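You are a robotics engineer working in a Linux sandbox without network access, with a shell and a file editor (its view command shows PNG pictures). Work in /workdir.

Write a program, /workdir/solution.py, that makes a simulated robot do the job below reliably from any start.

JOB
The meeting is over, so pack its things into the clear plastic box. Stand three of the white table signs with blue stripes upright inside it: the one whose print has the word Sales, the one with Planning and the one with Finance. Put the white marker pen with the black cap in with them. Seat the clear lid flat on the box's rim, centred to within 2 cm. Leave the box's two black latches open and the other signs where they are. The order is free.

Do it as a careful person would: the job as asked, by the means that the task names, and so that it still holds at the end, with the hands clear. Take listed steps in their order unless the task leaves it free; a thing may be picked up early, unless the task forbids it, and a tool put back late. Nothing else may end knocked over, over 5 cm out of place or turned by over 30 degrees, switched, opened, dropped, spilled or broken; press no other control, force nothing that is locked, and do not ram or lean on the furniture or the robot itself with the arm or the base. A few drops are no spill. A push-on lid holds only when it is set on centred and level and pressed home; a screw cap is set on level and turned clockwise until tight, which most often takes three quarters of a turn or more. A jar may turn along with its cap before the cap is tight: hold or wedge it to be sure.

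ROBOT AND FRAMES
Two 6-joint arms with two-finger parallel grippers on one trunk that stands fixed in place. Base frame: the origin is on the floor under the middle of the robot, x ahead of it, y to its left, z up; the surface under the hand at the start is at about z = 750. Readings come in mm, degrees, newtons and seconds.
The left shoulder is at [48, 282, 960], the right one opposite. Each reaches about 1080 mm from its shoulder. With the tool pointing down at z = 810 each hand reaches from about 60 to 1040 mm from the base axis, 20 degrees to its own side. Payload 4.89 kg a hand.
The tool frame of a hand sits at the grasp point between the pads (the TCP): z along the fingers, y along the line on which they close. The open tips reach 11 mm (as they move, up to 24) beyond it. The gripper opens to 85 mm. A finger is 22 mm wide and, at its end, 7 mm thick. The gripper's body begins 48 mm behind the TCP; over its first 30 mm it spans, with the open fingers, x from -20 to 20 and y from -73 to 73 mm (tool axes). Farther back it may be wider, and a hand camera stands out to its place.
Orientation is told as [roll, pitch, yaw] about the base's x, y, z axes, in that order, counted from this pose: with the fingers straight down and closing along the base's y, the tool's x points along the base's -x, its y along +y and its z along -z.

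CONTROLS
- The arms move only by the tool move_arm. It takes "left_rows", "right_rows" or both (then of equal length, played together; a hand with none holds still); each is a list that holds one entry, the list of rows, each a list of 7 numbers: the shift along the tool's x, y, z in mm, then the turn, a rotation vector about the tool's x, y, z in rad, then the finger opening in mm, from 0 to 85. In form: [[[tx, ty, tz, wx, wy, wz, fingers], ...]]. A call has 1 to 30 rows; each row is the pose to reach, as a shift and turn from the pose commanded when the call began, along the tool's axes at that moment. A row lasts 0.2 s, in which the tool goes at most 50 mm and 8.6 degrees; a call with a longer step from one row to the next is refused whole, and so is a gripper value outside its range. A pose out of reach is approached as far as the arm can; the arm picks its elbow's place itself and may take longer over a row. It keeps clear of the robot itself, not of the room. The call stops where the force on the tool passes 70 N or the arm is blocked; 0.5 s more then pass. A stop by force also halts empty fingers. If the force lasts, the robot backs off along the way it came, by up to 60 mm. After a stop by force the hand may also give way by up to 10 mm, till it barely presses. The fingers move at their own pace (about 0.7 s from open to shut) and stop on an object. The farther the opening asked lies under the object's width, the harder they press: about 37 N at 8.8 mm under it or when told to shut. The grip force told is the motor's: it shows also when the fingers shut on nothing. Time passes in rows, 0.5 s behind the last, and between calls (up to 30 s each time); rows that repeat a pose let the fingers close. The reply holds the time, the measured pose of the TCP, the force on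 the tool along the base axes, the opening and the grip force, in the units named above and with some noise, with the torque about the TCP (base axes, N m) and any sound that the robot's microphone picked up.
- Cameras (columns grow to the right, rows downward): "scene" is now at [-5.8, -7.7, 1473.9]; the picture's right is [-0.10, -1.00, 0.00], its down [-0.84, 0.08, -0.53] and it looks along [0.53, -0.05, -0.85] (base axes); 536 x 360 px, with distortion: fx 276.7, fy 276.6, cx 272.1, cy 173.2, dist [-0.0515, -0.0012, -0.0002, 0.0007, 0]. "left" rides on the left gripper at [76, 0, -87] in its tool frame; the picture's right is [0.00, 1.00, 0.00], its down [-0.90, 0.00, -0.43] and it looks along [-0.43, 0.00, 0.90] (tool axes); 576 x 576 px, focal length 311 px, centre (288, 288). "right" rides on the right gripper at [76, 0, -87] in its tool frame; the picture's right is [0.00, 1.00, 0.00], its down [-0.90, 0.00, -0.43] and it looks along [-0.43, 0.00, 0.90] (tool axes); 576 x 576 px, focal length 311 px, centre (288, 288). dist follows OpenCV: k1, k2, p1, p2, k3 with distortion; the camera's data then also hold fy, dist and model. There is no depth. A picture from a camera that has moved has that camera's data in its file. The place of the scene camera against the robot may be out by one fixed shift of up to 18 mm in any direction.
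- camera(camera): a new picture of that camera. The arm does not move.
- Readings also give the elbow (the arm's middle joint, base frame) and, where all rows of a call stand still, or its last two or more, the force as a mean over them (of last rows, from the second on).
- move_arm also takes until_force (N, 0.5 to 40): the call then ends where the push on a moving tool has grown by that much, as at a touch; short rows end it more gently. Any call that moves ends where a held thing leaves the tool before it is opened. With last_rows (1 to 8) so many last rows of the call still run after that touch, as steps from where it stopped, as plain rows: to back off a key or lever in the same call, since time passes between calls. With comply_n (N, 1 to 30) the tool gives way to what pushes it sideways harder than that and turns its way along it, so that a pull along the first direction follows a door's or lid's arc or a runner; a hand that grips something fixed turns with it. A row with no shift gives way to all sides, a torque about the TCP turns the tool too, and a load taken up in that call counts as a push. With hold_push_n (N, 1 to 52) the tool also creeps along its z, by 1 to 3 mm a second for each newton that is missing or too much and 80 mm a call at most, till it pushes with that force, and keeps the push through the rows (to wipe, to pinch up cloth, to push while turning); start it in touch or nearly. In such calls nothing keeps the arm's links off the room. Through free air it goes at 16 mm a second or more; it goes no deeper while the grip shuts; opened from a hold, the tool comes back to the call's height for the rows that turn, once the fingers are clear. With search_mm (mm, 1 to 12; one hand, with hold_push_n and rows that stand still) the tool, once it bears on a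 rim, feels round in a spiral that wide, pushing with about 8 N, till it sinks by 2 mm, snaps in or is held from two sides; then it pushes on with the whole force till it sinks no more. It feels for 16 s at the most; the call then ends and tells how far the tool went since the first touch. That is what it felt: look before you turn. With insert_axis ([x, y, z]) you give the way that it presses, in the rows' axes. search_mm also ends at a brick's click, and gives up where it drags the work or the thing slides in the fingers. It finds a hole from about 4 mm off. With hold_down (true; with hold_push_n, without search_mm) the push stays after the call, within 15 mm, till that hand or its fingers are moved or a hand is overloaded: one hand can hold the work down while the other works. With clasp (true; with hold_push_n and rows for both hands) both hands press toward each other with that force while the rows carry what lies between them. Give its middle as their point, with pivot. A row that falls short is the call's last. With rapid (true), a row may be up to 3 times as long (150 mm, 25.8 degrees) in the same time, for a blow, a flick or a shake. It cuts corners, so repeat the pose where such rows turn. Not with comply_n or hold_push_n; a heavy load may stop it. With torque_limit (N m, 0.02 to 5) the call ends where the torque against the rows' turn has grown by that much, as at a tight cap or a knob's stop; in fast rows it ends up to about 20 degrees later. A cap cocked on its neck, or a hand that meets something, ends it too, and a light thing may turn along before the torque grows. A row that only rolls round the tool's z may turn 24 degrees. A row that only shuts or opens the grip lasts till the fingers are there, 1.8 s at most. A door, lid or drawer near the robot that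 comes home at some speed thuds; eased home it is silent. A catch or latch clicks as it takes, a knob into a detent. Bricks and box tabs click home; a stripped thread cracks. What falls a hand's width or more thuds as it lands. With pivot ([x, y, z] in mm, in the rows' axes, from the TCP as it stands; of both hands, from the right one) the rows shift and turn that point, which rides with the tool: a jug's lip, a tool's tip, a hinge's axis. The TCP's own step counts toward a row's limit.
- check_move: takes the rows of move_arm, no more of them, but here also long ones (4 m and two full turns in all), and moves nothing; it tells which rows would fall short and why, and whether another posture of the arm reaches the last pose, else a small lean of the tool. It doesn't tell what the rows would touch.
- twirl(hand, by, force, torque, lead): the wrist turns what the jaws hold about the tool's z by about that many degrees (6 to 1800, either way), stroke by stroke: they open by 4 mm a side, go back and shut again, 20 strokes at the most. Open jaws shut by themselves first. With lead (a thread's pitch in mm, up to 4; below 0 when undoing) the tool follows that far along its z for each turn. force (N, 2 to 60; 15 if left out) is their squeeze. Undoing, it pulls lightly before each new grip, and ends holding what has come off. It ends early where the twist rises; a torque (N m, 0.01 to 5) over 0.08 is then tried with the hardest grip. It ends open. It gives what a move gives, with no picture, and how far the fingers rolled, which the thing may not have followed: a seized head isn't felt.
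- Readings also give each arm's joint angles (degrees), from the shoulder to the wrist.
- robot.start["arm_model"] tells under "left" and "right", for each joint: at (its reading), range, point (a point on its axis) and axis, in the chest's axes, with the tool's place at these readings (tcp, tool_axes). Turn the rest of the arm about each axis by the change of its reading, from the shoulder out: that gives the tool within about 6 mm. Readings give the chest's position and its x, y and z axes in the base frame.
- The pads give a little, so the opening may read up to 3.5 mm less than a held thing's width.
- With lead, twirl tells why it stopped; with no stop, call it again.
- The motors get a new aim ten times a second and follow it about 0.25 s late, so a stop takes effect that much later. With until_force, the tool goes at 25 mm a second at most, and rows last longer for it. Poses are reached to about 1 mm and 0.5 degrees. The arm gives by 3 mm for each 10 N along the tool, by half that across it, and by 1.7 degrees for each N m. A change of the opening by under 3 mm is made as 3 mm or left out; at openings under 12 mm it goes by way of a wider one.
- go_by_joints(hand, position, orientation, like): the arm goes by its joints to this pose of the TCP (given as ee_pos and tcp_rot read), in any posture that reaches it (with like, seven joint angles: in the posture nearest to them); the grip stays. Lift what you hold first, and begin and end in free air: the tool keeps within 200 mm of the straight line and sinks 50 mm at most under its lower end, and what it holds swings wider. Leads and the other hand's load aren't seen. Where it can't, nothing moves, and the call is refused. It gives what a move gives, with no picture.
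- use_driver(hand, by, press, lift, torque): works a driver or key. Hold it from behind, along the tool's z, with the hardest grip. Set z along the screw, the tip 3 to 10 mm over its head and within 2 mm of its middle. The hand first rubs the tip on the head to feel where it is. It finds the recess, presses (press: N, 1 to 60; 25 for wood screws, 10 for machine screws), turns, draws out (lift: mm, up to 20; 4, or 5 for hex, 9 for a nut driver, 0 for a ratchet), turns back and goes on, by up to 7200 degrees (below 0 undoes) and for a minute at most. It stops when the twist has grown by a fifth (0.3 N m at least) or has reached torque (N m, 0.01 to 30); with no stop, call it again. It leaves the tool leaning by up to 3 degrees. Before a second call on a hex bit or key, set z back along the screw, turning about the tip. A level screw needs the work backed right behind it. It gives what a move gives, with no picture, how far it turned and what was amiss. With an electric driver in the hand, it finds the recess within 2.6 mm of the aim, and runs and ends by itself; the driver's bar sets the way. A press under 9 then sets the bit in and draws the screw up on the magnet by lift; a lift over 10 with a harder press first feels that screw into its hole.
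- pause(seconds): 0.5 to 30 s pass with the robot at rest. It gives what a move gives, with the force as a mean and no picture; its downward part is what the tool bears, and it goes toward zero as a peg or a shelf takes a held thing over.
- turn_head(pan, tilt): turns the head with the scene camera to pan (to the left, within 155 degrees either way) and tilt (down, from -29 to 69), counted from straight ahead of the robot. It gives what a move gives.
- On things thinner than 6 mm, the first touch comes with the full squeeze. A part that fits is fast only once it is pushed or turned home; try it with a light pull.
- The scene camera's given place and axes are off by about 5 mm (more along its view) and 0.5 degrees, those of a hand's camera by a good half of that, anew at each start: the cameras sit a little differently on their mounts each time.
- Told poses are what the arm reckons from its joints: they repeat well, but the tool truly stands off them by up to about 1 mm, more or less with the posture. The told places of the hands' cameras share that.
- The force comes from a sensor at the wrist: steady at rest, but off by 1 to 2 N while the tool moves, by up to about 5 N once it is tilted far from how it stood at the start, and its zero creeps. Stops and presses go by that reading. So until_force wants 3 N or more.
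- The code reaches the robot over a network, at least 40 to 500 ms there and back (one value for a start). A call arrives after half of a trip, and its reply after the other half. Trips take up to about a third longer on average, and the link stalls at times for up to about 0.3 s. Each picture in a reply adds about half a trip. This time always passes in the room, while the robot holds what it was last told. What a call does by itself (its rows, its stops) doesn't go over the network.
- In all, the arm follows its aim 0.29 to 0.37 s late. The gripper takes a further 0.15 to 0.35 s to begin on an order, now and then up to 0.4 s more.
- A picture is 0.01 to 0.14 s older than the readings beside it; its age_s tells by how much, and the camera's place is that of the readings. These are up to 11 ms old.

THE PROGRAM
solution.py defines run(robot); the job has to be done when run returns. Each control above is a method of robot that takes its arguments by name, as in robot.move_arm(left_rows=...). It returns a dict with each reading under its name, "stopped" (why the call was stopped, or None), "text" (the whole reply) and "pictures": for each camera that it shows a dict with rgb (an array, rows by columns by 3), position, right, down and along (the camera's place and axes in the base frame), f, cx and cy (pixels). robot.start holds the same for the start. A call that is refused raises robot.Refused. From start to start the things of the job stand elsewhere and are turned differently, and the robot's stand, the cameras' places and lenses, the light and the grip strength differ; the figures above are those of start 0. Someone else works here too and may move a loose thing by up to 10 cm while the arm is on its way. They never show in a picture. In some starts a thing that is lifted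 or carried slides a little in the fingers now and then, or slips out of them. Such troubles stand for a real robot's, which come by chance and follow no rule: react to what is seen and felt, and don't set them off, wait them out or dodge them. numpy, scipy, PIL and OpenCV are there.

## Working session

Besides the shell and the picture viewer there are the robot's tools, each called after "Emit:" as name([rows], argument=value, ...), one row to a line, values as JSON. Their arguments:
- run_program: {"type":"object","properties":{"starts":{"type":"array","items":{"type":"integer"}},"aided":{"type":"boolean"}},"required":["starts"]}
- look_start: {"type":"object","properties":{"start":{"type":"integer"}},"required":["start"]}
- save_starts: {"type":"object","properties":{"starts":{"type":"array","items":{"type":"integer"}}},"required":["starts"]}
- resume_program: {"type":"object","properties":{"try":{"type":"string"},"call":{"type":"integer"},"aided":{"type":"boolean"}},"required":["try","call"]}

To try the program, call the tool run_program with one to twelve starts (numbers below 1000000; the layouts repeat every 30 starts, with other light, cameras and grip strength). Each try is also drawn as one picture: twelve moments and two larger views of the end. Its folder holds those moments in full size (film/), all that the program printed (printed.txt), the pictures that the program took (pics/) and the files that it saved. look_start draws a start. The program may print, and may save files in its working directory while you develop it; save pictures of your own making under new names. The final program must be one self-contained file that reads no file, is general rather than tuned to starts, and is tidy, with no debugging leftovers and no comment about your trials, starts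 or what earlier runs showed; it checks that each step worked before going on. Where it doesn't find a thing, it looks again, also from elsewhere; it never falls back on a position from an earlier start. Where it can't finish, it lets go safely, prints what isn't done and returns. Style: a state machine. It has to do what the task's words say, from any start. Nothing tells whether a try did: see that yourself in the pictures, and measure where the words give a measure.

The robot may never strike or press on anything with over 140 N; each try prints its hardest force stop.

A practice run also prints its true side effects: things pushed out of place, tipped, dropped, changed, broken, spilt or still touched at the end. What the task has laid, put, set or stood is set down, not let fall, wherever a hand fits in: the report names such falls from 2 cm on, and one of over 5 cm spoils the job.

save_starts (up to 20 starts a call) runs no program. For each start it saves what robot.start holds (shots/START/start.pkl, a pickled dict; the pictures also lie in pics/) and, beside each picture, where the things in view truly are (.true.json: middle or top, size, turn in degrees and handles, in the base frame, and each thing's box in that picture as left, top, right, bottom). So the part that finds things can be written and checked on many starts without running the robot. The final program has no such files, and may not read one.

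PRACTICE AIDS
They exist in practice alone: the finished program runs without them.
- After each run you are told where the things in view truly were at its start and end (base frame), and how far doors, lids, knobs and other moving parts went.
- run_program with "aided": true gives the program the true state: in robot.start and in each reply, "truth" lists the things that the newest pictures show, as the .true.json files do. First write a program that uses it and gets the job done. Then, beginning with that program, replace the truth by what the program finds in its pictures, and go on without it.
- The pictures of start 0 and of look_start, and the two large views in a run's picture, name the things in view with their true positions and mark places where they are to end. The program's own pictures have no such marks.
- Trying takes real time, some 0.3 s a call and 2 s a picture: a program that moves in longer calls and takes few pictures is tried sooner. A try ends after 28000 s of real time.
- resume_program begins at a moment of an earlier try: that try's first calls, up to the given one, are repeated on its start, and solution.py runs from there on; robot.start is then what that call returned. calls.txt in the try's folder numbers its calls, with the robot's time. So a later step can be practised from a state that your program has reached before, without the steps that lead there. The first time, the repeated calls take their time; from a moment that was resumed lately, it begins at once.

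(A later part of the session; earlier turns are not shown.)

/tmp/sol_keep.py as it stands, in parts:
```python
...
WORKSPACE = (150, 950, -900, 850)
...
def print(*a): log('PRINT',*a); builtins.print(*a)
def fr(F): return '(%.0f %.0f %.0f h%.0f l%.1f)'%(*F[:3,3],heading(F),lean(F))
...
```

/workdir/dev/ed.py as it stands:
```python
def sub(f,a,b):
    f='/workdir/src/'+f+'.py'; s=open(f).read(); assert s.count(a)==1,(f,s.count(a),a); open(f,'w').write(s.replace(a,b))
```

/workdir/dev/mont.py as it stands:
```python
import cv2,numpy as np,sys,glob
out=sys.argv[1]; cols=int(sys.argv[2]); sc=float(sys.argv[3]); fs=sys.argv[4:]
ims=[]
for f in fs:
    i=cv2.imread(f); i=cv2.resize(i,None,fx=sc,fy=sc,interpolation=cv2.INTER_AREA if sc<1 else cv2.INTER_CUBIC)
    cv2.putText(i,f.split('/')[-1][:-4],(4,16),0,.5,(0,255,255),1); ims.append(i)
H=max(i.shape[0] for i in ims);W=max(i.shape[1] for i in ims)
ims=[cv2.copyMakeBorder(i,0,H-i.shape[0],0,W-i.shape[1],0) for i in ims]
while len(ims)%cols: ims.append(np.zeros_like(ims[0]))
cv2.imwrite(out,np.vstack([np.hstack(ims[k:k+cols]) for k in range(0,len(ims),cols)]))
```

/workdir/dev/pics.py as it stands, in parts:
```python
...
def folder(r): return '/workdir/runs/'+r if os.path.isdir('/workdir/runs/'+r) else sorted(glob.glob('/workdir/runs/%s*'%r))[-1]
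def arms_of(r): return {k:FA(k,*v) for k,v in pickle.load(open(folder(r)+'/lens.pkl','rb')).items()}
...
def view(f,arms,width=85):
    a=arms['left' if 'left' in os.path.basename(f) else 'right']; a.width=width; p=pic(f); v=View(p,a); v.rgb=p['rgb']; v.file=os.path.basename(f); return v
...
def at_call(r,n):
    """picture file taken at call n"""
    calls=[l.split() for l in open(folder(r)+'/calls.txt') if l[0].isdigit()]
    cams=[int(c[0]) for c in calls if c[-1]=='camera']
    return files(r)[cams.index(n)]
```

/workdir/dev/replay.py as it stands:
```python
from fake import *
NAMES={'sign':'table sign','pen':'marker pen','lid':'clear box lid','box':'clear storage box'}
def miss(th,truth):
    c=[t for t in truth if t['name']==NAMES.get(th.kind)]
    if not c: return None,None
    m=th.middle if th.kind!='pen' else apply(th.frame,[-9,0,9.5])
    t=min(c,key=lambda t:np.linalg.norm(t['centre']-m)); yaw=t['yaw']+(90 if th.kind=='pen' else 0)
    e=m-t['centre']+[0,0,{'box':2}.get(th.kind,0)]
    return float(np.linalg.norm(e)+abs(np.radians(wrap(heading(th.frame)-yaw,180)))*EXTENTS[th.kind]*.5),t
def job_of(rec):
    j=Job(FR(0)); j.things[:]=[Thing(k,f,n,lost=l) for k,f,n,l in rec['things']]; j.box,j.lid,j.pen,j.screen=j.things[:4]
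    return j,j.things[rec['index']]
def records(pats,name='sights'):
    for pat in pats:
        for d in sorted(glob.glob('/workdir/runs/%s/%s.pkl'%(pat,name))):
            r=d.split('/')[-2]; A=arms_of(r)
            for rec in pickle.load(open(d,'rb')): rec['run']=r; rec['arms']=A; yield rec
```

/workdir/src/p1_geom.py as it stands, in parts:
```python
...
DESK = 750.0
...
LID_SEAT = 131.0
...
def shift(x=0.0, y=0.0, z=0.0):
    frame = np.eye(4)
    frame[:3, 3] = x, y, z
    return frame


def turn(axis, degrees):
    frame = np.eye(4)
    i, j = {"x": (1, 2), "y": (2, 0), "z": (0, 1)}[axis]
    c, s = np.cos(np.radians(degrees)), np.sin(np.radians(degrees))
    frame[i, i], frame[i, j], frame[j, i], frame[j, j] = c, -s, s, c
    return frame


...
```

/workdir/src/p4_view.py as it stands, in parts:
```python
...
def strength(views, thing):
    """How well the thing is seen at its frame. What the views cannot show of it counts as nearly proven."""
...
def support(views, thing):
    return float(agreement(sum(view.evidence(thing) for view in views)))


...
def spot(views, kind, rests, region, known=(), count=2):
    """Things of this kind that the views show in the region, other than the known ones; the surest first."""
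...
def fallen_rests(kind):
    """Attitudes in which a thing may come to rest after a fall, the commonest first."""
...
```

```bash
cd /workdir && cat src/p3_plan.py src/p5_read.py; cat dev/trace.py dev/drop.py dev/summ.py dev/odd.py dev/pics.py
```

```text
# ---------------------------------------------------------------- planning

MARGIN, SNUG_MARGIN = 7.0, 2.0
CARRY_HEIGHT = DESK + BOX_RIM + 45
HELD_WIDTH = {"sign": 4.0, "pen": 2 * PEN_RADIUS, "lid": RIDGE_WIDTH}
SNUG_OPENING = {"sign": 24.0, "pen": 26.0, "lid": 38.0}
LOOK_HEIGHT = DESK + 175
SIGHT = np.array([0.0, -0.26, 0.9656])
OPACITY = {"sign": 25, "pen": 0, "lid": 4, "box": 6, "screen": 40, "shelf": 40, "stand": 40}
LID_ROLL = 16.0
RIGHTING_TILT, RIGHTING_OPENING = 26.0, 12.0


@dataclass
class Grip:
    """A way to take a thing. Both frames are the tool's in the thing's: as the fingers shut, and when lifted."""
    cost: float
    opening: float
    reach: np.ndarray
    hold: np.ndarray
    by_foot: bool = False


def sign_grips():
    """Pinches of the top edge and, for a sign that has fallen over, of the foot."""
    for along, flip, pitch in itertools.product(
            (0, -30, 30, -60, 60, -80, 80), (0, 180), (0, -15, 15, -30, 30, -42, 42)):
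        hand, cost = turn("z", flip) @ turn("y", pitch) @ DOWN, abs(along) / 12 + abs(pitch) / 8
        for roll in (0, -10, 10, -18, 18, -26, 26, -33, 33, -38, 38):
            edge, pads = shift(along, 0, SIGN_TOP - 15), hand @ shift(z=-10 if roll else 0)
            yield Grip(cost + abs(roll) / 2.2, 34.0, edge @ turn("x", roll) @ pads, edge @ pads)
        for side, roll in itertools.product((-1, 1), (0, 10, 20, 30)) if abs(pitch) <= 15 else ():
            overlap = 14 - 11 * np.sin(np.radians(abs(pitch)))
            edge = shift(along, side * (SIGN_FOOT - overlap / 2), 2) @ turn("x", -90 * side)
            pads = hand @ shift(z=overlap / 2 - tip_reach(4))
            yield Grip(cost + roll / 2.2, 30.0, edge @ turn("x", -side * roll) @ pads, edge @ pads, by_foot=True)


def pen_grips():
    """Grips across the pen, with the fingertips just clear of what it lies on."""
    for along, flip, pitch, roll in itertools.product(
            (0, -18, 18, -36, 36, -50, 50), (0, 180), (0, -15, 15, -30, 30, -45, 45), (0, -8, 8, -14, 14, -19, 19)):
        hand = turn("x", roll) @ turn("z", flip) @ turn("y", pitch) @ DOWN
        corners = [(x, y, 0) for x in (-11, 11) for y in (-23, 23)]
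        beyond = (PEN_RADIUS - 1.0 + apply(hand, corners)[:, 2].min()) / -hand[2, 2]
        tool = shift(along, 0, PEN_RADIUS) @ hand @ shift(z=beyond - tip_reach(2 * PEN_RADIUS))
        yield Grip(abs(along) / 9 + abs(pitch) / 7 + abs(roll) / 2.5, 34.0, tool, tool)


def lid_grips():
    """Pinches of the ridge round the lid. The outer finger reaches its lower edge, so that the lid does not droop."""
    for side, flip, along in itertools.product((0, 90, 180, 270), (0, 180), (0, -30, 30, -60, 60)):
        edge = LID_HALF[0 if side % 180 else 1] - RIDGE_WIDTH / 2
        tool = shift(along, edge, 11) @ turn("x", -LID_ROLL) @ DOWN
        outer_tip = apply(tool, [0, RIDGE_WIDTH / 2 + 2, tip_reach(RIDGE_WIDTH)])[2]
        tool = turn("z", side) @ tool @ shift(z=outer_tip / -tool[2, 2]) @ turn("z", flip)
        yield Grip(abs(along) / 3 + (25 if side % 180 else 0), 42.0, tool, tool)


GRIPS = {"sign": list(sign_grips()), "pen": list(pen_grips()), "lid": list(lid_grips())}


@dataclass
class Plan:
    """How one arm takes a thing and where it sets it down."""
    arm: Arm
    thing: Thing
    grip: Grip
    opening: float
    grasp: np.ndarray
    hover: np.ndarray = None
    exit: list = None
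    goal: np.ndarray = None
    setting: np.ndarray = None


def riding(frames, points):
    return points @ frames[:, :3, :3].transpose(0, 2, 1) + frames[:, None, :3, 3]


def least_gap(points, radii, things):
    """For each row of balls, their least distance from the things."""
    distance = np.full(points.shape[0] * points.shape[1], 500.0)
    for thing in things:
        distance = np.minimum(distance, thing.distance(points.reshape(-1, 3)))
    return (distance.reshape(points.shape[:2]) - radii).min(1)


def tightness(room):
    return 0.7 * np.maximum(0.0, 16 - room)


class Planner:
    """Chooses grips, places and ways that keep an arm and its load clear while the other arm is parked."""

    def __init__(self, arms, things, screen):
        self.arms, self.things, self.screen = arms, things, screen
        self.partner_body = {arm: spatial.KDTree(other.parked_body()) for arm, other in zip(arms, arms[::-1])}

    def obstacles(self, target=None):
        return [thing for thing in self.things if thing is not target and not thing.lost]

    def inside_desk(self, points):
        """How far each point lies within the desk's edges."""
        level = apply(inverse(self.screen.frame), points)[..., :2]
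        return np.minimum(level - DESK_LOW, DESK_HIGH - level).min(-1)

    def clearance(self, arm, poses, opening, target=None, hold=None):
        """Free room at each pose, far below zero out of reach.

        The fingers may touch the target; with a hold, the target rides along with the hand
        and has to stay over the desk.
        """
        frames = frames_of(np.atleast_2d(poses))
        lower, upper, reached, _ = arm.links(frames)
        room = np.full(len(frames), -1000.0)
        if not reached.any():
            return room
        frames, lower, upper = frames[reached], lower[reached], upper[reached]
        others = self.obstacles(target)
        hand, fingers = hand_balls(opening, arm.mount[:3, 3]), finger_balls(opening)
        palms, tips = riding(frames, hand[:, :3]), riding(frames, fingers[:, :3])
        above_tips = fingers[:, 2] < fingers[:, 2].max() - 1
        gaps = [least_gap(palms, hand[:, 3], self.obstacles() if hold is None else others),
                least_gap(tips[:, above_tips], fingers[above_tips, 3], others),
                least_gap(lower, LINK_RADIUS, others),
                (palms[..., 2] - hand[:, 3]).min(1) - DESK,
                (tips[..., 2] - fingers[:, 3]).min(1) - DESK + 20,
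                lower[..., 2].min(1) - LINK_RADIUS - DESK]
        body = [palms[:, hand[:, 3] > 15], lower]
        if hold is not None:
            load = BALLS[target.kind]
            points = riding(frames @ inverse(hold), load[:, :3])
            gaps.append(least_gap(points, load[:, 3], others))
            gaps.append(np.linalg.norm(points[:, ::3, None] - upper[:, None], axis=3).min((1, 2)) - LINK_RADIUS - 30)
            gaps.append(self.inside_desk(points.mean(1)) + 10)
            body.append(points[:, ::3])
        gaps.append(self.partner_body[arm].query(np.concatenate(body, 1))[0].min(1) - 2 * LINK_RADIUS - 25)
        room[reached] = np.minimum.reduce(gaps)
        return room

    def path_room(self, arm, waypoints, opening, target=None, hold=None):
        return self.clearance(arm, sample_path(waypoints, 12, 4), opening, target, hold).min()

    def routes(self, arm, start, goal, opening, target=None, hold=None):
        """The free ways from the start to the goal as lists of waypoints, the shortest first."""
        ends = self.clearance(arm, [start, goal], opening, target, hold)
        if ends[1] < -2:
            return
        wanted = min(20.0, ends[1] - 2, max(ends[0], -20) - 2)
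        ways = [[goal]]
        for height in max(start[2], goal[2]) + np.array([0, 50, 110, 190]):
            up, over = at_height(start, height), at_height(goal, height)
            ways.append([up, over, goal])
            for back in (70, 170):
                ways.append([moved(up, x=-back), moved(over, x=-back), moved(goal, x=-back), goal])
                ways.append([moved(start, x=-back), moved(up, x=-back), over, goal])
            for x in (480, 600):
                ways.append([up, np.r_[x, arm.side * 220, height, (start[3:] + goal[3:]) / 2], over, goal])
        for way in ways:
            if hold is not None:
                way = about([start, *way], inverse(hold)[:3, 3])
            if self.path_room(arm, [start, *way], opening, target, hold) >= wanted:
                yield way

    def looks(self, thing, distance, slant):
        """Arms and free poses whose camera sees the thing's face at about this slant, the best first."""
        points = apply(thing.frame, [(along * EXTENTS[thing.kind], 0, up * HEIGHTS[thing.kind])
                                     for along in (-0.5, 0, 0.5) for up in (0.15, 0.6)])
        sights = []
        for bearing, elevation in itertools.product(np.arange(0, 360, 22.5) + heading(thing.frame), range(42, 83, 8)):
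            toward = (turn("z", bearing) @ turn("y", -elevation))[:3, 0]
            eye = thing.middle + distance * toward
            rays = (eye + (points - eye) * np.linspace(0.1, 0.9, 30)[:, None, None]).reshape(-1, 3)
            hidden = sum(OPACITY[other.kind] * np.mean((other.distance(rays) < 5).reshape(30, -1).any(0))
                         for other in self.obstacles(thing))
            stale = sum(15 * max(0, 1 - np.linalg.norm(eye - old) / (0.9 * distance)) for old in thing.eyes)
            cost = (abs(np.degrees(np.arccos(abs(toward @ thing.face))) - slant) / 4 + max(0, 50 - elevation) / 6
                    + 3 * abs(toward @ thing.frame[:3, 0]) + hidden + stale)
            sights.append((cost, bearing, eye, toward))
        sights.sort(key=lambda sight: sight[0])
        options = []
        for arm in self.arms:
            costs, poses = [], []
            for (cost, bearing, eye, toward), spin in itertools.product(sights[:48], range(0, 360, 45)):
                frame = turn("z", bearing + spin) @ DOWN
                line = frame[:3, :3] @ arm.mount[:3, :3] @ SIGHT
                axis = np.cross(toward, line)
                angle = np.arctan2(np.linalg.norm(axis), -toward @ line)
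                frame[:3, :3] = Rotation.from_rotvec(axis / np.sinc(angle / np.pi)).as_matrix() @ frame[:3, :3]
                frame[:3, 3] = eye - frame[:3, :3] @ arm.mount[:3, 3]
                costs.append(cost + np.degrees(angle) / 12)
                poses.append(pose_of(frame))
            for cost, pose, room in zip(costs, poses, self.clearance(arm, poses, OPEN)):
                if room >= 25 and pose[2] >= LOOK_HEIGHT:
                    pose = arm.unwound(pose)
                    travel = np.linalg.norm(pose[:3] - arm.aim[:3]) / 250 + abs(pose[5] - arm.aim[5]) / 60
                    options.append((cost + travel, arm, pose))
        return [option[1:] for option in sorted(options, key=lambda option: option[0])]

    def free_places(self, thing):
        """Costs and frames of roomy places on the desk at which the thing could be put down."""
        frames = np.array([self.screen.frame @ standing(x, y, yaw, 0) for x in range(-660, 500, 60)
                           for y in range(150, 560, 50) for yaw in range(0, 180, 30)])
        points = riding(frames, BALLS[thing.kind][::2, :3])
        room = np.minimum(least_gap(points + [0, 0, 5], 0, self.obstacles(thing)), self.inside_desk(points).min(1))
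        costs = np.linalg.norm(frames[:, :2, 3] - thing.place[:2], axis=1) / 100 + np.maximum(0, 90 - room) / 8
        return [(costs[k], frames[k]) for k in np.argsort(costs) if room[k] >= 30][:250]

    def settings(self, arm, thing, grip, start, goals):
        """Cost, goal and hand's pose for each free way to set the held thing down, the best first."""
        attitudes = [np.eye(4)]
        if grip.by_foot:
            attitudes = [tipped(np.sign(grip.hold[1, 3]) * RIGHTING_TILT)]
        elif thing.kind == "pen":
            attitudes = [shift(z=PEN_RADIUS) @ turn("x", roll) @ shift(z=-PEN_RADIUS) for roll in range(-27, 28, 9)]
        options = []
        for (cost, goal), flip, attitude in itertools.product(goals, (0, 180), attitudes):
            tool = goal @ turn("z", flip) @ attitude @ grip.hold
            slant = abs(np.degrees(np.arcsin(tool[2, 1]))) if thing.kind == "pen" else 0
            if slant < 20:
                options.append((cost + slant / 5, goal, pose_of(tool)))
        if not options:
            return []
        poses = arm.unwound([pose for _, _, pose in options], start)
        rises = np.array([CARRY_HEIGHT - goal[2, 3] for _, goal, _ in options])
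        low = moved(poses, z=30 if thing.kind == "lid" else 12 * grip.by_foot)
        opening = RIGHTING_OPENING if grip.by_foot else grip.opening - 4
        room = self.clearance(arm, low, opening, thing, grip.hold)
        for part in (0.5, 1.0):
            free = room >= MARGIN - 2
            if free.any():
                raised = poses[free] + np.outer(part * rises[free], [0, 0, 1, 0, 0, 0])
                room[free] = np.minimum(room[free], self.clearance(arm, raised, opening, thing, grip.hold))
        found = [(cost + tightness(free) + abs(pose[5] - start[5]) / 60, goal, pose)
                 for (cost, goal, _), pose, free in zip(options, poses, room) if free >= MARGIN - 2]
        return sorted(found, key=lambda option: option[0])

    def carries(self, arm, thing, hold, start, goal, setting):
        """The free ways that bring the held thing over its goal."""
        top = moved(setting, z=CARRY_HEIGHT - goal[2, 3])
        return self.routes(arm, start, top, HELD_WIDTH[thing.kind], thing, hold)

    def transfer(self, thing, goals, by_foot, snug):
        """The cheapest plan that takes the thing to one of the goals, or None. A snug one needs less room."""
        grips = [grip for grip in GRIPS[thing.kind] if grip.by_foot == by_foot]
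        opening, margin = (SNUG_OPENING[thing.kind], SNUG_MARGIN) if snug else (grips[0].opening, MARGIN)
        frames = thing.frame @ np.array([grip.reach for grip in grips])
        poses = np.array([pose_of(frame) for frame in frames])
        costs = np.array([grip.cost for grip in grips])
        for miss in thing.misses:
            costs += 10 * np.maximum(0, 1 - np.linalg.norm(np.c_[poses[:, :3] - miss[:3],
                                                                 wrap(poses[:, 3:] - miss[3:])], axis=1) / 30)
        ranked = []
        for arm in self.arms:
            room = self.clearance(arm, poses, opening, thing)
            total = costs + (1 + 5 * snug) * tightness(room) + np.linalg.norm(thing.place[:2] - arm.base[:2]) / 150
            ranked += [(total[k], k, arm) for k in np.flatnonzero((room >= margin) & (frames[:, 2, 2] < -0.3))]
        best, best_cost, cheapest_goal = None, np.inf, min((cost for cost, _ in goals), default=np.inf)
        for cost, k, arm in sorted(ranked, key=lambda entry: entry[0])[:40 if len(goals) > 50 else 400]:
            if cost + cheapest_goal >= best_cost:
                break
            plan = Plan(arm, thing, grips[k], opening, arm.unwound(poses[k]))
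            settings = [s for s in self.settings(arm, thing, plan.grip, plan.grasp, goals) if cost + s[0] < best_cost]
            if settings and self.add_approach(plan, margin) and self.add_exit(plan):
                for extra, goal, setting in settings[:3]:
                    if next(self.carries(arm, thing, plan.grip.hold, plan.exit[-1], goal, setting), None):
                        plan.goal, plan.setting, best, best_cost = goal, setting, plan, cost + extra - 1.5
< truncated lines 271-279 >
...r
                return True
        return False

    def add_exit(self, plan):
        """Find a way to bring the gripped thing up to carrying height, straight up if there is room."""
        thing, grasp = plan.thing, plan.grasp
        level = pose_of(thing.frame @ plan.grip.hold)
        level[5] = grasp[5] + wrap(level[5] - grasp[5])
        rise = max(CARRY_HEIGHT - thing.lowest, 45)
        ways = [[moved(level, z=25), moved(level, z=rise)]]
        for distance, bearing in itertools.product((35, 70, 110), np.radians((180, 140, 220, 90, 270, 0))):
            x, y = distance * np.cos(bearing), distance * np.sin(bearing)
            ways.append([moved(grasp, x / 6, y / 6, 8), moved(grasp, x / 2, y / 2, 24),
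                         moved(level, x, y, 26), moved(level, x, y, rise)])
        held = HELD_WIDTH[thing.kind], thing, plan.grip.hold
        first, best = min(self.clearance(plan.arm, grasp, *held)[0], 10), -np.inf
        for way in ways:
            detour = np.linalg.norm(way[-1][:2] - level[:2]) / 35 + 4 * (way is not ways[0])
            if first + 5 - detour <= best:
                break
            room = self.clearance(plan.arm, sample_path([grasp, *way], 10, 4), *held)
            merit = min(room.min(), first) + min(room[len(room) // 2:].min(), 10) / 2 - detour
            if merit > best and room.min() > min(first, 0) - 5 and room[-1] >= MARGIN:
                plan.exit, best = way, merit
        return plan.exit is not None


# ---------------------------------------------------------------- reading the signs

WORD_PROOF = 0.84
# The three words in the signs' typeface, one character to the millimetre.
WORDS = {
    "Sales": """
        ......................................
        ......................................
        ...................+..................
        ...++++++..........#+.................
        ..+##++++.........+##.................
        ..###..++...++++..+##..++++...+++++...
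        ..+##......+#++#+..##.+##+#+..##+++...
        ...++++++...+++##..##.##++##++##+++...
        ....++++#+.+++###..##.###+##+.##+++...
        .......+##+##+###..##.##+++#..+++##+..
        ..+++..+#####++##.+##.##+.+#..+..+#+..
        ..+++++##++##++##.+#+.+#++++..++.+#+..
        ...++++++..++++++..+...++++...++.++...
        ......................................
        ......................................""",
    "Planning": """
        ...........................................................
        ...........................................................
        ............+..........................+...................
        ...#+++++..+#.........................++...................
        ..+##..+#+.##.........................++...................
        ..+#+...##.##...++++..++++++..++++++..++..++++++..+++++#...
        ..+#+..+#+.##..++.+#..+#+.+#+.##+.+#..+#..##+.##..##..##+..
        ..+##.+##..+#..+++##+.+#+.+#+.##..+#+.+#..##..##..##..+#+..
        ..+##+++...##..+++##+.+#...#+.##..+#+.+#..##..+#++#+..+#+..
        ..+#+......##++##+##+.+#...#+.##..+#+.+#..##..+#+.##..##+..
        ..+#+......##++#+++#+.##...#+.##..+#+.+#..##..+#..+#+.##+..
        ..++.......++..++++++.++...++.++...+..++..++...+..+#+.##...
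        ..................................................+#+.##...
        ...................................................+++++...
        ...........................................................""",
    "Finance": """
        ........................................................
        ........................................................
        ........................................................
        ...++++++..++...........................................
        ...##++++..++...........................................
        ..+##......+#...+++++....+++....+++++....++++....+++....
        ...##......+#..+##++#+..+++++..+##++#+..+#++++..##++#...
        ...##+.....##..###.+##.....##..##+.+##..##..++.+#+.+#+..
        ...##++++..##..##+..##.....##+.##+..##.+#+.....###++#+..
        ...##+..+..##..##...##..#++##+.##...##.+#+.....###.+++..
        ...##......##..##+..##+##+.##+.##...##.+##.....##+..+...
        ...##......##..+#...##+##+.##+.##...##..+#.+++.+#+.++...
        ...++......++..++...++.+++.+++.++...++...++++...+++++...
        ........................................................
        ........................................................"""}


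def word_scores(view, sign):
    """For each word, how well all of its letters are met somewhere on the sign's line of print."""
    face = sign.frame @ turn("z", 180 if apply(inverse(sign.frame), view.eye)[1] > 0 else 0)
    band = np.stack(np.meshgrid(np.arange(-97, 97, 0.5), 0.0, np.arange(64, 41, -0.5), indexing="ij"), -1)[:, 0]
    ink = -view.read(view.grey, apply(inverse(view.frame) @ face, band)).T
    scores = {}
    for word, art in WORDS.items():
        letters = np.float32([[".+#".index(mark) for mark in row] for row in art.split()])
        letters = blurred(cv2.resize(letters, None, fx=2, fy=2), 1.0)
        places = ink.shape[1] - letters.shape[1] + 1
        cuts = np.linspace(0, letters.shape[1], letters.shape[1] // 26 + 1).astype(int)
        pieces = [cv2.matchTemplate(ink[:, a:b + places - 1], letters[:, a:b], cv2.TM_CCOEFF_NORMED)
                  for a, b in zip(cuts[:-1], cuts[1:])]
        scores[word] = float(agreement([ndimage.maximum_filter(piece, 3) for piece in pieces]).max())
    return scores


def read(view, sign):
    """The word that the sign shows, if it is one of the three."""
    scores = word_scores(view, sign)
    word = max(scores, key=scores.get)
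    return word if scores[word] >= WORD_PROOF else None


# ======== development trace (not part of the final program)
import sys,time,builtins,traceback,pickle
def log(*a):
    with open('log.txt','a') as f: builtins.print(*a,file=f)
def print(*a): log('PRINT',*a); builtins.print(*a)
def fr(F): return '(%.0f %.0f %.0f h%.0f l%.1f)'%(*F[:3,3],heading(F),lean(F))
class Spy:
    def __init__(s,robot):
        s.r=robot; s.start=robot.start; s.Refused=robot.Refused; s.n=0; s.truth=robot.start.get('truth',[]); s.t=0; s.prev={}
    def __getattr__(s,name):
        def f(**kw):
            r=getattr(s.r,name)(**kw); s.n+=1; s.t=r.get('time_s') or s.t
            if 'truth' in r: s.truth=r['truth']
            ex={k:r[k] for k in r if k not in s.start and 'joints allow' not in k and 'mean force' not in k and k!='taken' and 'stopped in' not in k}
            if name=='check_move':
                if 'every row is in reach' not in r['text']: log('      CHECK',r['text'][:200].replace('\n',' '))
            elif r['stopped'] or ex:
                h='left' if 'left_rows' in kw else 'right'
                log('      #%d'%s.n,name,np.round(r[h+'_ee_pos'],1).tolist(),'w',r[h+'_gripper_width'],'F',r[h+'_ft_force'],(r['stopped'] or '')[:70],ex or '')
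            return r
        return f
NAMES={'sign':'table sign','pen':'marker pen','lid':'clear box lid','box':'clear storage box'}
def versus(job,th):
    c=[t for t in job.link.robot.truth if t['name']==NAMES.get(th.kind)]
    if not c: return ''
    m=th.middle if th.kind!='pen' else apply(th.frame,[-9,0,9.5])
    t=min(c,key=lambda t:np.linalg.norm(t['centre']-m))
    yaw=t['yaw']+(90 if th.kind=='pen' else 0)
    return 'err %s yaw%+.1f truetilt %s'%(np.round(m-t['centre'],1).tolist(),wrap(heading(th.frame)-yaw,180),t['tilt'])
def traced(name):
    inner=getattr(Job,name)
    def f(self):
        t0=time.process_time(); sp=self.link.robot; n0=sp.n
        try: out=inner(self)
        except Setback: log('#%d-%d t%.0f'%(n0,sp.n,sp.t),name.upper(),self.subject and self.subject.name,'-> setback'); raise
        th=self.subject; more=''
        if name=='survey': more=' '.join('%s%s'%(t.name or '?',fr(t.frame)) for t in self.things if not t.lost and t.kind not in('stand','shelf'))+' lens '+str([a.lens_steps.round(2).tolist() for a in self.arms])
        elif name in('inspect','search'): more='%s %s sure=%d lost=%d done=%d %s'%(th.name,fr(th.frame),th.sure,th.lost,self.done(th),versus(self,th))
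        elif name=='plan': p=self.transfer; more='%s %s'%(th.name,p and (p.arm.name,p.grasp.round().tolist(),'foot' if p.grip.by_foot else '','box' if self.into_box else 'DESK',fr(p.goal),len(p.exit)))
        elif name=='choose': return out
        log('#%d-%d t%.0f cpu%.1f'%(n0,sp.n,sp.t,time.process_time()-t0),name.upper(),more,'' if out is State.CHOOSE else '->'+out.name)
        return out
    setattr(Job,name,f)
for _s in State:
    if _s is not State.DONE: traced(_s.name.lower())
_sight=Job.sight
SIGHTS=[]
def sight(self,thing,view):
    r=_sight(self,thing,view); o=r or thing
    SIGHTS.append(dict(n=self.link.robot.n,width=view.arm.width,index=self.things.index(thing),things=[(t.kind,t.frame,t.name,t.lost) for t in self.things],truth=self.link.robot.truth,result=r and r.frame,state=sys._getframe(1).f_code.co_name))
    log('    sight #%d'%self.link.robot.n,thing.name,'ok' if r else 'NO','str %.2f share %.2f'%(strength([view],o),view.shares(o).mean()),'moved %.1f'%displacement(o,thing),('leg %.2f %s'%(view.legibility(o),np.round(list(word_scores(view,o).values()),2)) if thing.kind=='sign' else ''),fr(o.frame) if displacement(o,thing)>5 else '')
    return r
Job.sight=sight
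_hook=Job.hook_lid
def hook(self):
    _hook(self); log('    hooked at',(self.arm.pose-self.transfer.setting).round(1).tolist())
Job.hook_lid=hook
_play=Arm.play
def play(self,poses,**o):
    try: return _play(self,poses,**o)
    except Setback as e:
        if 'reach' in str(e): log('   SHORT',poses[-1].round(),self.pose.round(),self.link.last[self.name+'_joint angles'],self.link.last['text'][:300].replace('\n',' '))
        raise
Arm.play=play
HOOK=[]
def run(robot):
    job=Job(Spy(robot))
    for h in HOOK: h(job)
    try: job.run()
    except Exception: log(traceback.format_exc()); builtins.print('CRASH',traceback.format_exc()[-600:])
    pickle.dump({a.name:(a.mount,a.lens_steps,a.lens_error) for a in job.arms},open('lens.pkl','wb'))
    pickle.dump(SIGHTS,open('sights.pkl','wb'))


# ======== practice only: let go of the load on purpose, to exercise the recovery
DROP_P={'sign':0.4,'pen':0.25,'lid':0.3}; DROP_MAX=2
def install(job):
    sp=job.link.robot; rng=np.random.default_rng(int(abs(sum(sp.start['left_ee_pos'])*10+sp.start['pictures']['left']['rgb'].sum()))%2**31)
    st=dict(load=None,left=None,n=0); inner=sp.__getattr__('move_arm')
    def move_arm(**kw):
        arm=job.arm
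        if arm.load is not st['load']:
            st['load']=arm.load; st['left']=None
            if arm.load is not None and st['n']<DROP_MAX and not job.transfer.grip.by_foot and rng.random()<DROP_P[arm.load.kind]: st['left']=int(rng.uniform(6,60))
        key=arm.name+'_rows'
        if st['left'] is None: return inner(**kw)
        rows=[list(r) for r in kw[key][0]]; per=3 if 'until_force' in kw else 1
        if st['left']>=len(rows)/per or rows[0][6]>0: st['left']-=len(rows)//per; return inner(**kw)
        k=st['left']*per; st['left']=None; st['n']+=1; rows=rows[:k+4]
        for r in rows[k:]: r[6]=arm.load_width+12
        r=inner(**{key:[rows]}); log('   DROP',arm.load.name,np.round(r[arm.name+'_ee_pos']).tolist())
        r=dict(inner(**{key:[[[0,0,0,0,0,0,0]]*2]})); r['stopped']='the held thing left the tool'
        return r
    sp.move_arm=move_arm
HOOK.append(install)
import sys,glob,re
for d in sorted(glob.glob('/workdir/runs/%s*'%sys.argv[1]),key=lambda d:int(d.split('start')[1])):
    try: L=open(d+'/log.txt').read().splitlines()
    except FileNotFoundError: print(d,'no log'); continue
    c=lambda w:sum(w in l for l in L)
    print(d.split('/')[-1],L[-1].split(' cpu')[0],'surveys',c(' SURVEY'),'search',c(' SEARCH'),'plans',c(' PLAN'),'NO',c(' NO str'),'CHECK',c('CHECK'),'|',' | '.join(l[6:70] for l in L if l.startswith('PRINT')),'CRASH'*c('Traceback'))
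"""print the unusual lines of a log"""
import sys,glob,re
for pat in sys.argv[1:]:
  for d in sorted(glob.glob('/workdir/runs/%s'%pat),key=lambda d:int(d.split('start')[1])):
    print('==',d.split('/')[-1])
    for l in open(d+'/log.txt').read().splitlines():
        show=False
        if 'sight' in l:
            m=re.search(r'str (\S+) share (\S+) moved (\S+)',l); show=' NO ' in l or float(m[3])>7
        elif 'INSPECT' in l:
            m=re.search(r'err \[(\S+), (\S+), (\S+)\]',l)
            show='sure=0' in l or (m and max(abs(float(x)) for x in m.groups())>3.5 and 'other' not in l) or re.search(r' l[1-9]',l) or (re.search(r' (75[3-9]|88\d) h',l) and 'done=0' in l)
        elif 'PLAN' in l: show='DESK' in l or 'None' in l
        elif 'START' in l: show=False
        elif 'SURVEY' in l: show=not l.startswith('#2-') or 'pen(' not in l or 'lid(' not in l or 'box(' not in l or l.count('?(')!=4; l=re.sub(r' 750 h| l0.0| lens.*',' ',l)
        elif 'move_arm' in l: show='changed by' not in l or 'heard' in l
        elif 'hooked' in l: v=eval(l.split('at')[1]); show=v[2]>8
        else: show=any(w in l for w in('PRINT','SEARCH','CHECK','Trace','Error','File','DROP','SHORT')) and 'All is' not in l
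        if show: print(re.sub(r' cpu\S+','',l.strip())[:190])
import sys,glob,json,pickle,re,os,numpy as np,cv2
sys.path.insert(0,'/workdir/dev')
from data import code
G=code('p1_geom','p2_arm','p4_view','p5_read','p3_plan','p6_job'); globals().update({k:v for k,v in G.items() if not k.startswith('__')})
class FA:
    def __init__(s,name,mount,steps,error): s.name=name; s.mount=mount; s.lens_error=error; s.width=85.; s.lens_steps=steps
def folder(r): return '/workdir/runs/'+r if os.path.isdir('/workdir/runs/'+r) else sorted(glob.glob('/workdir/runs/%s*'%r))[-1]
def arms_of(r): return {k:FA(k,*v) for k,v in pickle.load(open(folder(r)+'/lens.pkl','rb')).items()}
def files(r): return [f for f in sorted(glob.glob(folder(r)+'/pics/*.png')) if not os.path.basename(f).startswith('000')]
def pic(f):
    j=json.load(open(f[:-3]+'json')); j['rgb']=cv2.imread(f)[...,::-1].copy(); return j
def view(f,arms,width=85):
    a=arms['left' if 'left' in os.path.basename(f) else 'right']; a.width=width; p=pic(f); v=View(p,a); v.rgb=p['rgb']; v.file=os.path.basename(f); return v
def fr(F): return '(%.0f %.0f %.0f h%.0f l%.1f)'%(*F[:3,3],heading(F),lean(F))
def draw(v,things,out=None,scale=1):
    im=cv2.resize(v.rgb[...,::-1],None,fx=scale,fy=scale).copy()
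    for t in things:
        for cue,p in PATTERNS[t.kind]:
            p=p[p[:,3]>0]
            c,r=v.pixels(apply(inverse(v.frame)@t.frame,p[:,:3]))
            for x,y in zip(c,r): cv2.circle(im,(int((x+.5)*scale),int((y+.5)*scale)),1,(0,255,0),-1)
    if out: cv2.imwrite(out,im)
    return im
np.set_printoptions(precision=2,suppress=True,linewidth=200)
def at_call(r,n):
    """picture file taken at call n"""
    calls=[l.split() for l in open(folder(r)+'/calls.txt') if l[0].isdigit()]
    cams=[int(c[0]) for c in calls if c[-1]=='camera']
    return files(r)[cams.index(n)]
```

```bash
cd /workdir && cat /tmp/t6.py; cat dev/ed.py; cat runs/027_start25/log.txt | tail -60 | cut -c1-220
```

```text
from replay import *
r='027_start25'; A=arms_of(r)
calls=[l.split() for l in open(folder(r)+'/calls.txt') if l[0].isdigit()]
cams=[int(c[0]) for c in calls if c[-1]=='camera']
ns=[n for n in cams if 248<n<=257]; print(ns)
fs=[at_call(r,n) for n in ns]; V=[view(f,A) for f in fs]
true=Thing('lid',standing(584,122,91,881))
for v in V: print(v.file,v.eye.round(),v.evidence(true),v.shares(true))
print('strength',strength(V,true),support(V,true))
reg=(584-300,584+300,122-300,122+300)
for z in (750,881,890):
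    c=sweep(V,'lid',shift(z=z),reg,3)
    for t in c:
        a=fr(t.frame); s0=support(V,t); settle(V,t); print(z,a,round(s0,2),'->',fr(t.frame),round(support(V,t),2),round(strength(V,t),2))
os.system('python dev/mont.py /tmp/m.png 3 0.8 '+' '.join(fs))
def sub(f,a,b):
    f='/workdir/src/'+f+'.py'; s=open(f).read(); assert s.count(a)==1,(f,s.count(a),a); open(f,'w').write(s.replace(a,b))
#231-234 t508 cpu1.2 INSPECT Finance (515 155 754 h90 l0.0) sure=1 lost=0 done=1 err [-1.3, -1.7, -0.5] yaw-0.6 truetilt 0 
    sight #237 lid ok str 0.71 share 0.96 moved 0.3  
#234-237 t512 cpu1.2 INSPECT lid (586 122 889 h91 l2.9) sure=1 lost=0 done=0 err [-1.0, -1.3, 0.4] yaw-0.2 truetilt 3 
#237-237 t512 cpu0.1 PLAN lid ('left', [445.0, 120.0, 924.0, -13.0, 0.0, 91.0], '', 'box', '(581 121 881 h91 l0.0)', 2) ->APPROACH
    sight #241 lid ok str 0.40 share 0.57 moved 1.4  
      #244 move_arm [444.7, 119.4, 916.8] w 42.3 F [0.3, -0.2, 1.7] stopped in row 18 (left hand): the force on the tool changed by as muc 
#237-244 t537 cpu0.8 APPROACH  ->TAKE
      #246 move_arm [445.1, 119.5, 977.4] w 0.0 F [-0.1, 0.2, -0.4] stopped in row 6 (left hand): the held thing left the tool; the comman 
#244-246 t541 TAKE lid -> setback
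PRINT Setback: the lid slipped out of the fingers
#246-248 t544 cpu0.0 RECOVER  
#248-257 t558 cpu16.3 SEARCH lid (546 110 750 h91 l0.0) sure=0 lost=0 done=0 err [-38.5, -12.1, -131.0] yaw-0.4 truetilt 0 
    sight #260 box ok str 0.59 share 0.95 moved 1.7  
#257-260 t576 cpu0.8 INSPECT box (583 121 750 h91 l0.0) sure=1 lost=0 done=0 err [-0.9, -1.0, -2.0] yaw-0.4 truetilt 0 
    sight #263 lid NO str 0.08 share 0.95 moved 0.0  
    sight #266 lid NO str 0.09 share 1.00 moved 0.0  
#260-266 t584 cpu2.2 INSPECT lid (546 110 750 h91 l0.0) sure=0 lost=1 done=0 err [-38.5, -12.1, -131.0] yaw-0.4 truetilt 0 
#266-275 t599 cpu22.0 SEARCH lid (313 138 861 h91 l11.2) sure=0 lost=0 done=0 err [-272.4, 16.4, -20.3] yaw-0.3 truetilt 0 
    sight #278 lid NO str 0.03 share 0.96 moved 0.0  
    sight #281 lid NO str 0.03 share 0.96 moved 0.0  
#275-281 t629 cpu2.8 INSPECT lid (313 138 861 h91 l11.2) sure=0 lost=1 done=0 err [-272.4, 16.4, -20.3] yaw-0.3 truetilt 0 
#281-290 t647 cpu27.6 SEARCH lid (313 138 861 h91 l11.2) sure=0 lost=1 done=0 err [-272.4, 16.4, -20.3] yaw-0.3 truetilt 0 
#290-320 t728 cpu34.9 SURVEY box(583 121 750 h91 l0.0) lid(592 122 884 h91 l10.8) pen(577 10 754 h1 l0.0) screen(839 -26 750 h90 l0.0) Sales(580 154 754 h91 l0.0) Planning(645 156 754 h91 l0.0) Finance(515 155 754 h90 l0
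    sight #323 lid NO str -0.09 share 0.98 moved 0.0  
    sight #326 lid NO str 0.23 share 0.99 moved 0.0  
#320-326 t768 cpu2.9 INSPECT lid (592 122 884 h91 l10.8) sure=0 lost=1 done=0 err [9.3, 0.3, 3.1] yaw-0.4 truetilt 0 
#326-361 t828 cpu36.7 SURVEY box(583 121 750 h91 l0.0) lid(913 -249 902 h75 l17.5) pen(577 10 754 h1 l0.0) screen(839 -26 750 h90 l0.0) Sales(580 154 754 h91 l0.0) Planning(645 156 754 h91 l0.0) Finance(515 155 754 h90 l
    sight #364 lid NO str 0.01 share 0.98 moved 0.0  
    sight #367 lid NO str -0.00 share 0.98 moved 0.0  
#361-367 t868 cpu4.2 INSPECT lid (913 -249 902 h75 l17.5) sure=0 lost=1 done=0 err [328.5, -369.0, 20.3] yaw-16.0 truetilt 0 
#367-402 t932 cpu31.1 SURVEY box(583 121 750 h91 l0.0) lid(583 101 884 h-86 l7.5) pen(577 10 754 h1 l0.0) screen(839 -26 750 h90 l0.0) Sales(580 154 754 h91 l0.0) Planning(645 156 754 h91 l0.0) Finance(515 155 754 h90 l0
    sight #405 lid ok str 0.69 share 0.91 moved 33.4  (583 122 881 h-89 l0.2)
#402-405 t966 cpu1.4 INSPECT lid (583 122 881 h-89 l0.2) sure=1 lost=0 done=0 err [-0.5, -0.4, -0.0] yaw-0.1 truetilt 0 
    sight #408 pen ok str 0.35 share 1.00 moved 1.6  
#405-408 t971 cpu0.8 INSPECT pen (579 11 754 h2 l0.0) sure=1 lost=0 done=1 err [-0.3, -1.7, -0.5] yaw+0.8 truetilt 90 
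    sight #411 Sales ok str 0.28 share 1.00 moved 1.3 leg 0.55 [0.94 0.72 0.66] 
#408-411 t975 cpu1.1 INSPECT Sales (581 155 754 h91 l0.0) sure=1 lost=0 done=1 err [-0.1, -1.0, -0.5] yaw-0.0 truetilt 0 
    sight #414 Planning ok str 0.26 share 1.00 moved 1.4 leg 0.55 [0.74 0.94 0.7 ] 
#411-414 t979 cpu1.1 INSPECT Planning (646 156 754 h91 l0.0) sure=1 lost=0 done=1 err [0.0, -0.6, -0.5] yaw-0.3 truetilt 0 
    sight #417 Finance ok str 0.24 share 1.00 moved 1.8 leg 0.56 [0.7  0.67 0.93] 
#414-417 t986 cpu1.2 INSPECT Finance (516 156 754 h91 l0.0) sure=1 lost=0 done=1 err [-0.8, -0.3, -0.5] yaw-0.4 truetilt 0 
    sight #420 lid ok str 0.66 share 0.96 moved 0.8  
#417-420 t990 cpu0.9 INSPECT lid (584 121 881 h-89 l0.2) sure=1 lost=0 done=0 err [-0.1, -0.9, -0.0] yaw-0.0 truetilt 0 
#420-420 t990 cpu0.1 PLAN lid ('left', [726.0, 124.0, 908.0, -16.0, 0.0, -89.0], '', 'box', '(583 121 881 h91 l0.0)', 2) ->APPROACH
    sight #425 lid ok str 0.39 share 0.60 moved 2.5  
      #428 move_arm [726.2, 123.6, 902.6] w 42.0 F [0.8, 0.2, -0.7] stopped in row 17 (left hand): the force on the tool changed by as muc 
#420-428 t1014 cpu0.6 APPROACH  ->TAKE
#428-430 t1019 cpu0.0 TAKE  ->CARRY
    sight #433 box NO str 0.38 share 0.66 moved 0.0  
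#430-433 t1020 cpu0.3 CARRY  ->SET_DOWN
      #435 move_arm [720.1, 123.1, 927.9] w 30.1 F [1.0, -0.2, -1.7] stopped in row 10 (left hand): the force on the tool changed by as muc 
      #442 move_arm [725.9, 122.4, 905.6] w 30.1 F [0.5, 0.9, -0.8] stopped in row 6 (left hand): the force on the tool changed by as much 
    hooked at [0.7, -0.1, -2.7, 0.5, -0.1, -0.0]
#433-444 t1043 cpu0.0 SET_DOWN  
    sight #447 box ok str 0.73 share 0.94 moved 1.7  
#444-447 t1046 cpu0.8 INSPECT box (584 120 750 h91 l0.0) sure=1 lost=0 done=0 err [-1.0, -1.7, -2.0] yaw-0.5 truetilt 0 
    sight #450 lid ok str 0.62 share 0.93 moved 2.2  
#447-450 t1050 cpu1.0 INSPECT lid (581 121 881 h91 l0.0) sure=1 lost=0 done=1 err [-1.7, -1.1, -0.0] yaw-0.5 truetilt 0 
PRINT All is packed and the lid is seated.
#450-452 t1055 cpu0.0 FINISH  ->DONE
```

```bash
cd /workdir && cat > /tmp/e.py <<'EOF'
from ed import sub
sub('p4_view','''        return [[desk, rim], [shift(z=DESK + 80) @ turn(axis, slope) for axis, slope in (("x", 32), ("y", 24))]
                + [rim @ turn(axis, 12) for axis in "xy"]]
''','''        return [[desk] + [shift(z=DESK + LID_SEAT + rise) for rise in (0, 6, 12)],
                [shift(z=DESK + height) @ turn(axis, slope) for axis, height, slope in (
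                    ("x", 138, 3), ("y", 138, 3), ("x", 138, 7), ("y", 138, 6), ("x", 135, 12), ("y", 135, 12),
                    ("x", 80, 32), ("y", 80, 24), ("x", 12, 4), ("y", 12, 3))]]
''')
EOF
./py /tmp/e.py
cat > /tmp/t8.py <<'EOF'
from replay import *
import time
r='027_start25'; A=arms_of(r)
calls=[l.split() for l in open(folder(r)+'/calls.txt') if l[0].isdigit()]
cams=[int(c[0]) for c in calls if c[-1]=='camera']
for lo,hi,reg in ((248,257,(284,884,-178,422)),(290,320,WORKSPACE)):
  ns=[n for n in cams if lo<n<=hi]; print(ns)
  fs=[at_call(r,n) for n in ns]; V=[view(f,A) for f in fs]
  for tier in fallen_rests('lid'):
    for rest in tier:
        t0=time.time()
        c=spot(V,'lid',[rest],reg,[],3)
        print(fr(rest),'%.1fs'%(time.time()-t0),' | '.join('%s %.2f %.2f'%(fr(t.frame),support(V,t),strength(V,t)) for t in c))
EOF
./py /tmp/t8.py
```

```text
[251, 254, 257]
(0 0 750 h0 l0.0) 1.0s (546 110 750 h91 l0.0) 0.68 0.23
(0 0 881 h0 l0.0) 0.8s (583 121 881 h91 l0.0) 1.45 0.51
(0 0 887 h0 l0.0) 1.1s (560 133 887 h91 l3.5) 0.77 0.27
(0 0 893 h0 l0.0) 1.1s (641 169 897 h1 l0.8) 0.49 0.17
(0 0 888 h0 l3.0) 1.3s (561 133 888 h-89 l3.0) 0.67 0.23
(0 0 888 h0 l3.0) 1.6s (538 76 888 h1 l1.9) 0.70 0.26
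(0 0 888 h0 l7.0) 1.8s (560 133 887 h-89 l3.5) 0.77 0.27
(0 0 888 h0 l6.0) 1.7s (581 149 892 h-88 l5.2) 0.64 0.22
(0 0 885 h0 l12.0) 2.4s (607 100 892 h91 l7.9) 0.53 0.19
(0 0 885 h0 l12.0) 2.7s (583 122 889 h90 l11.9) 0.54 0.19
(0 0 830 h0 l32.0) 4.0s (604 121 836 h-89 l31.1) 0.62 0.21
(0 0 830 h0 l24.0) 3.7s (616 176 830 h-84 l24.0) 0.37 0.13 | (618 94 825 h86 l23.3) 0.33 0.12
(0 0 762 h0 l4.0) 2.6s (544 111 762 h90 l4.0) 0.55 0.19
(0 0 762 h0 l3.0) 1.6s (545 134 758 h-89 l4.1) 0.49 0.17
[294, 297, 300, 303, 306, 311, 314, 317, 320]
(0 0 750 h0 l0.0) 2.6s (596 109 747 h91 l1.5) 1.02 0.17
(0 0 881 h0 l0.0) 2.8s (583 121 881 h91 l0.0) 2.41 0.52
(0 0 887 h0 l0.0) 3.1s (948 224 891 h91 l4.0) 0.71 0.18 | (947 13 888 h90 l1.8) 0.67 0.17
(0 0 893 h0 l0.0) 2.3s (947 -23 889 h89 l2.4) 0.66 0.17
(0 0 888 h0 l3.0) 2.9s (944 -59 890 h90 l1.2) 0.63 0.16
(0 0 888 h0 l3.0) 3.9s (584 121 882 h91 l0.5) 2.55 0.55
(0 0 888 h0 l7.0) 4.9s (588 121 883 h91 l5.6) 1.44 0.31 | (833 108 888 h-90 l7.0) 0.53 0.12
(0 0 888 h0 l6.0) 4.9s (583 143 882 h91 l0.4) 1.86 0.40
(0 0 885 h0 l12.0) 6.6s (592 122 885 h91 l12.0) 0.84 0.18
(0 0 885 h0 l12.0) 7.8s (583 108 885 h-85 l9.2) 0.99 0.22
(0 0 830 h0 l32.0) 8.9s (608 128 830 h-89 l32.0) 0.76 0.15 | (735 140 830 h-90 l32.0) 0.62 0.12
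(0 0 830 h0 l24.0) 8.2s (739 -120 830 h-0 l24.0) 0.52 0.10
(0 0 762 h0 l4.0) 4.6s (571 109 746 h91 l1.4) 0.98 0.17 | (567 181 764 h90 l2.2) 0.73 0.12
(0 0 762 h0 l3.0) 4.6s (816 174 762 h-88 l3.0) 0.70 0.11
```

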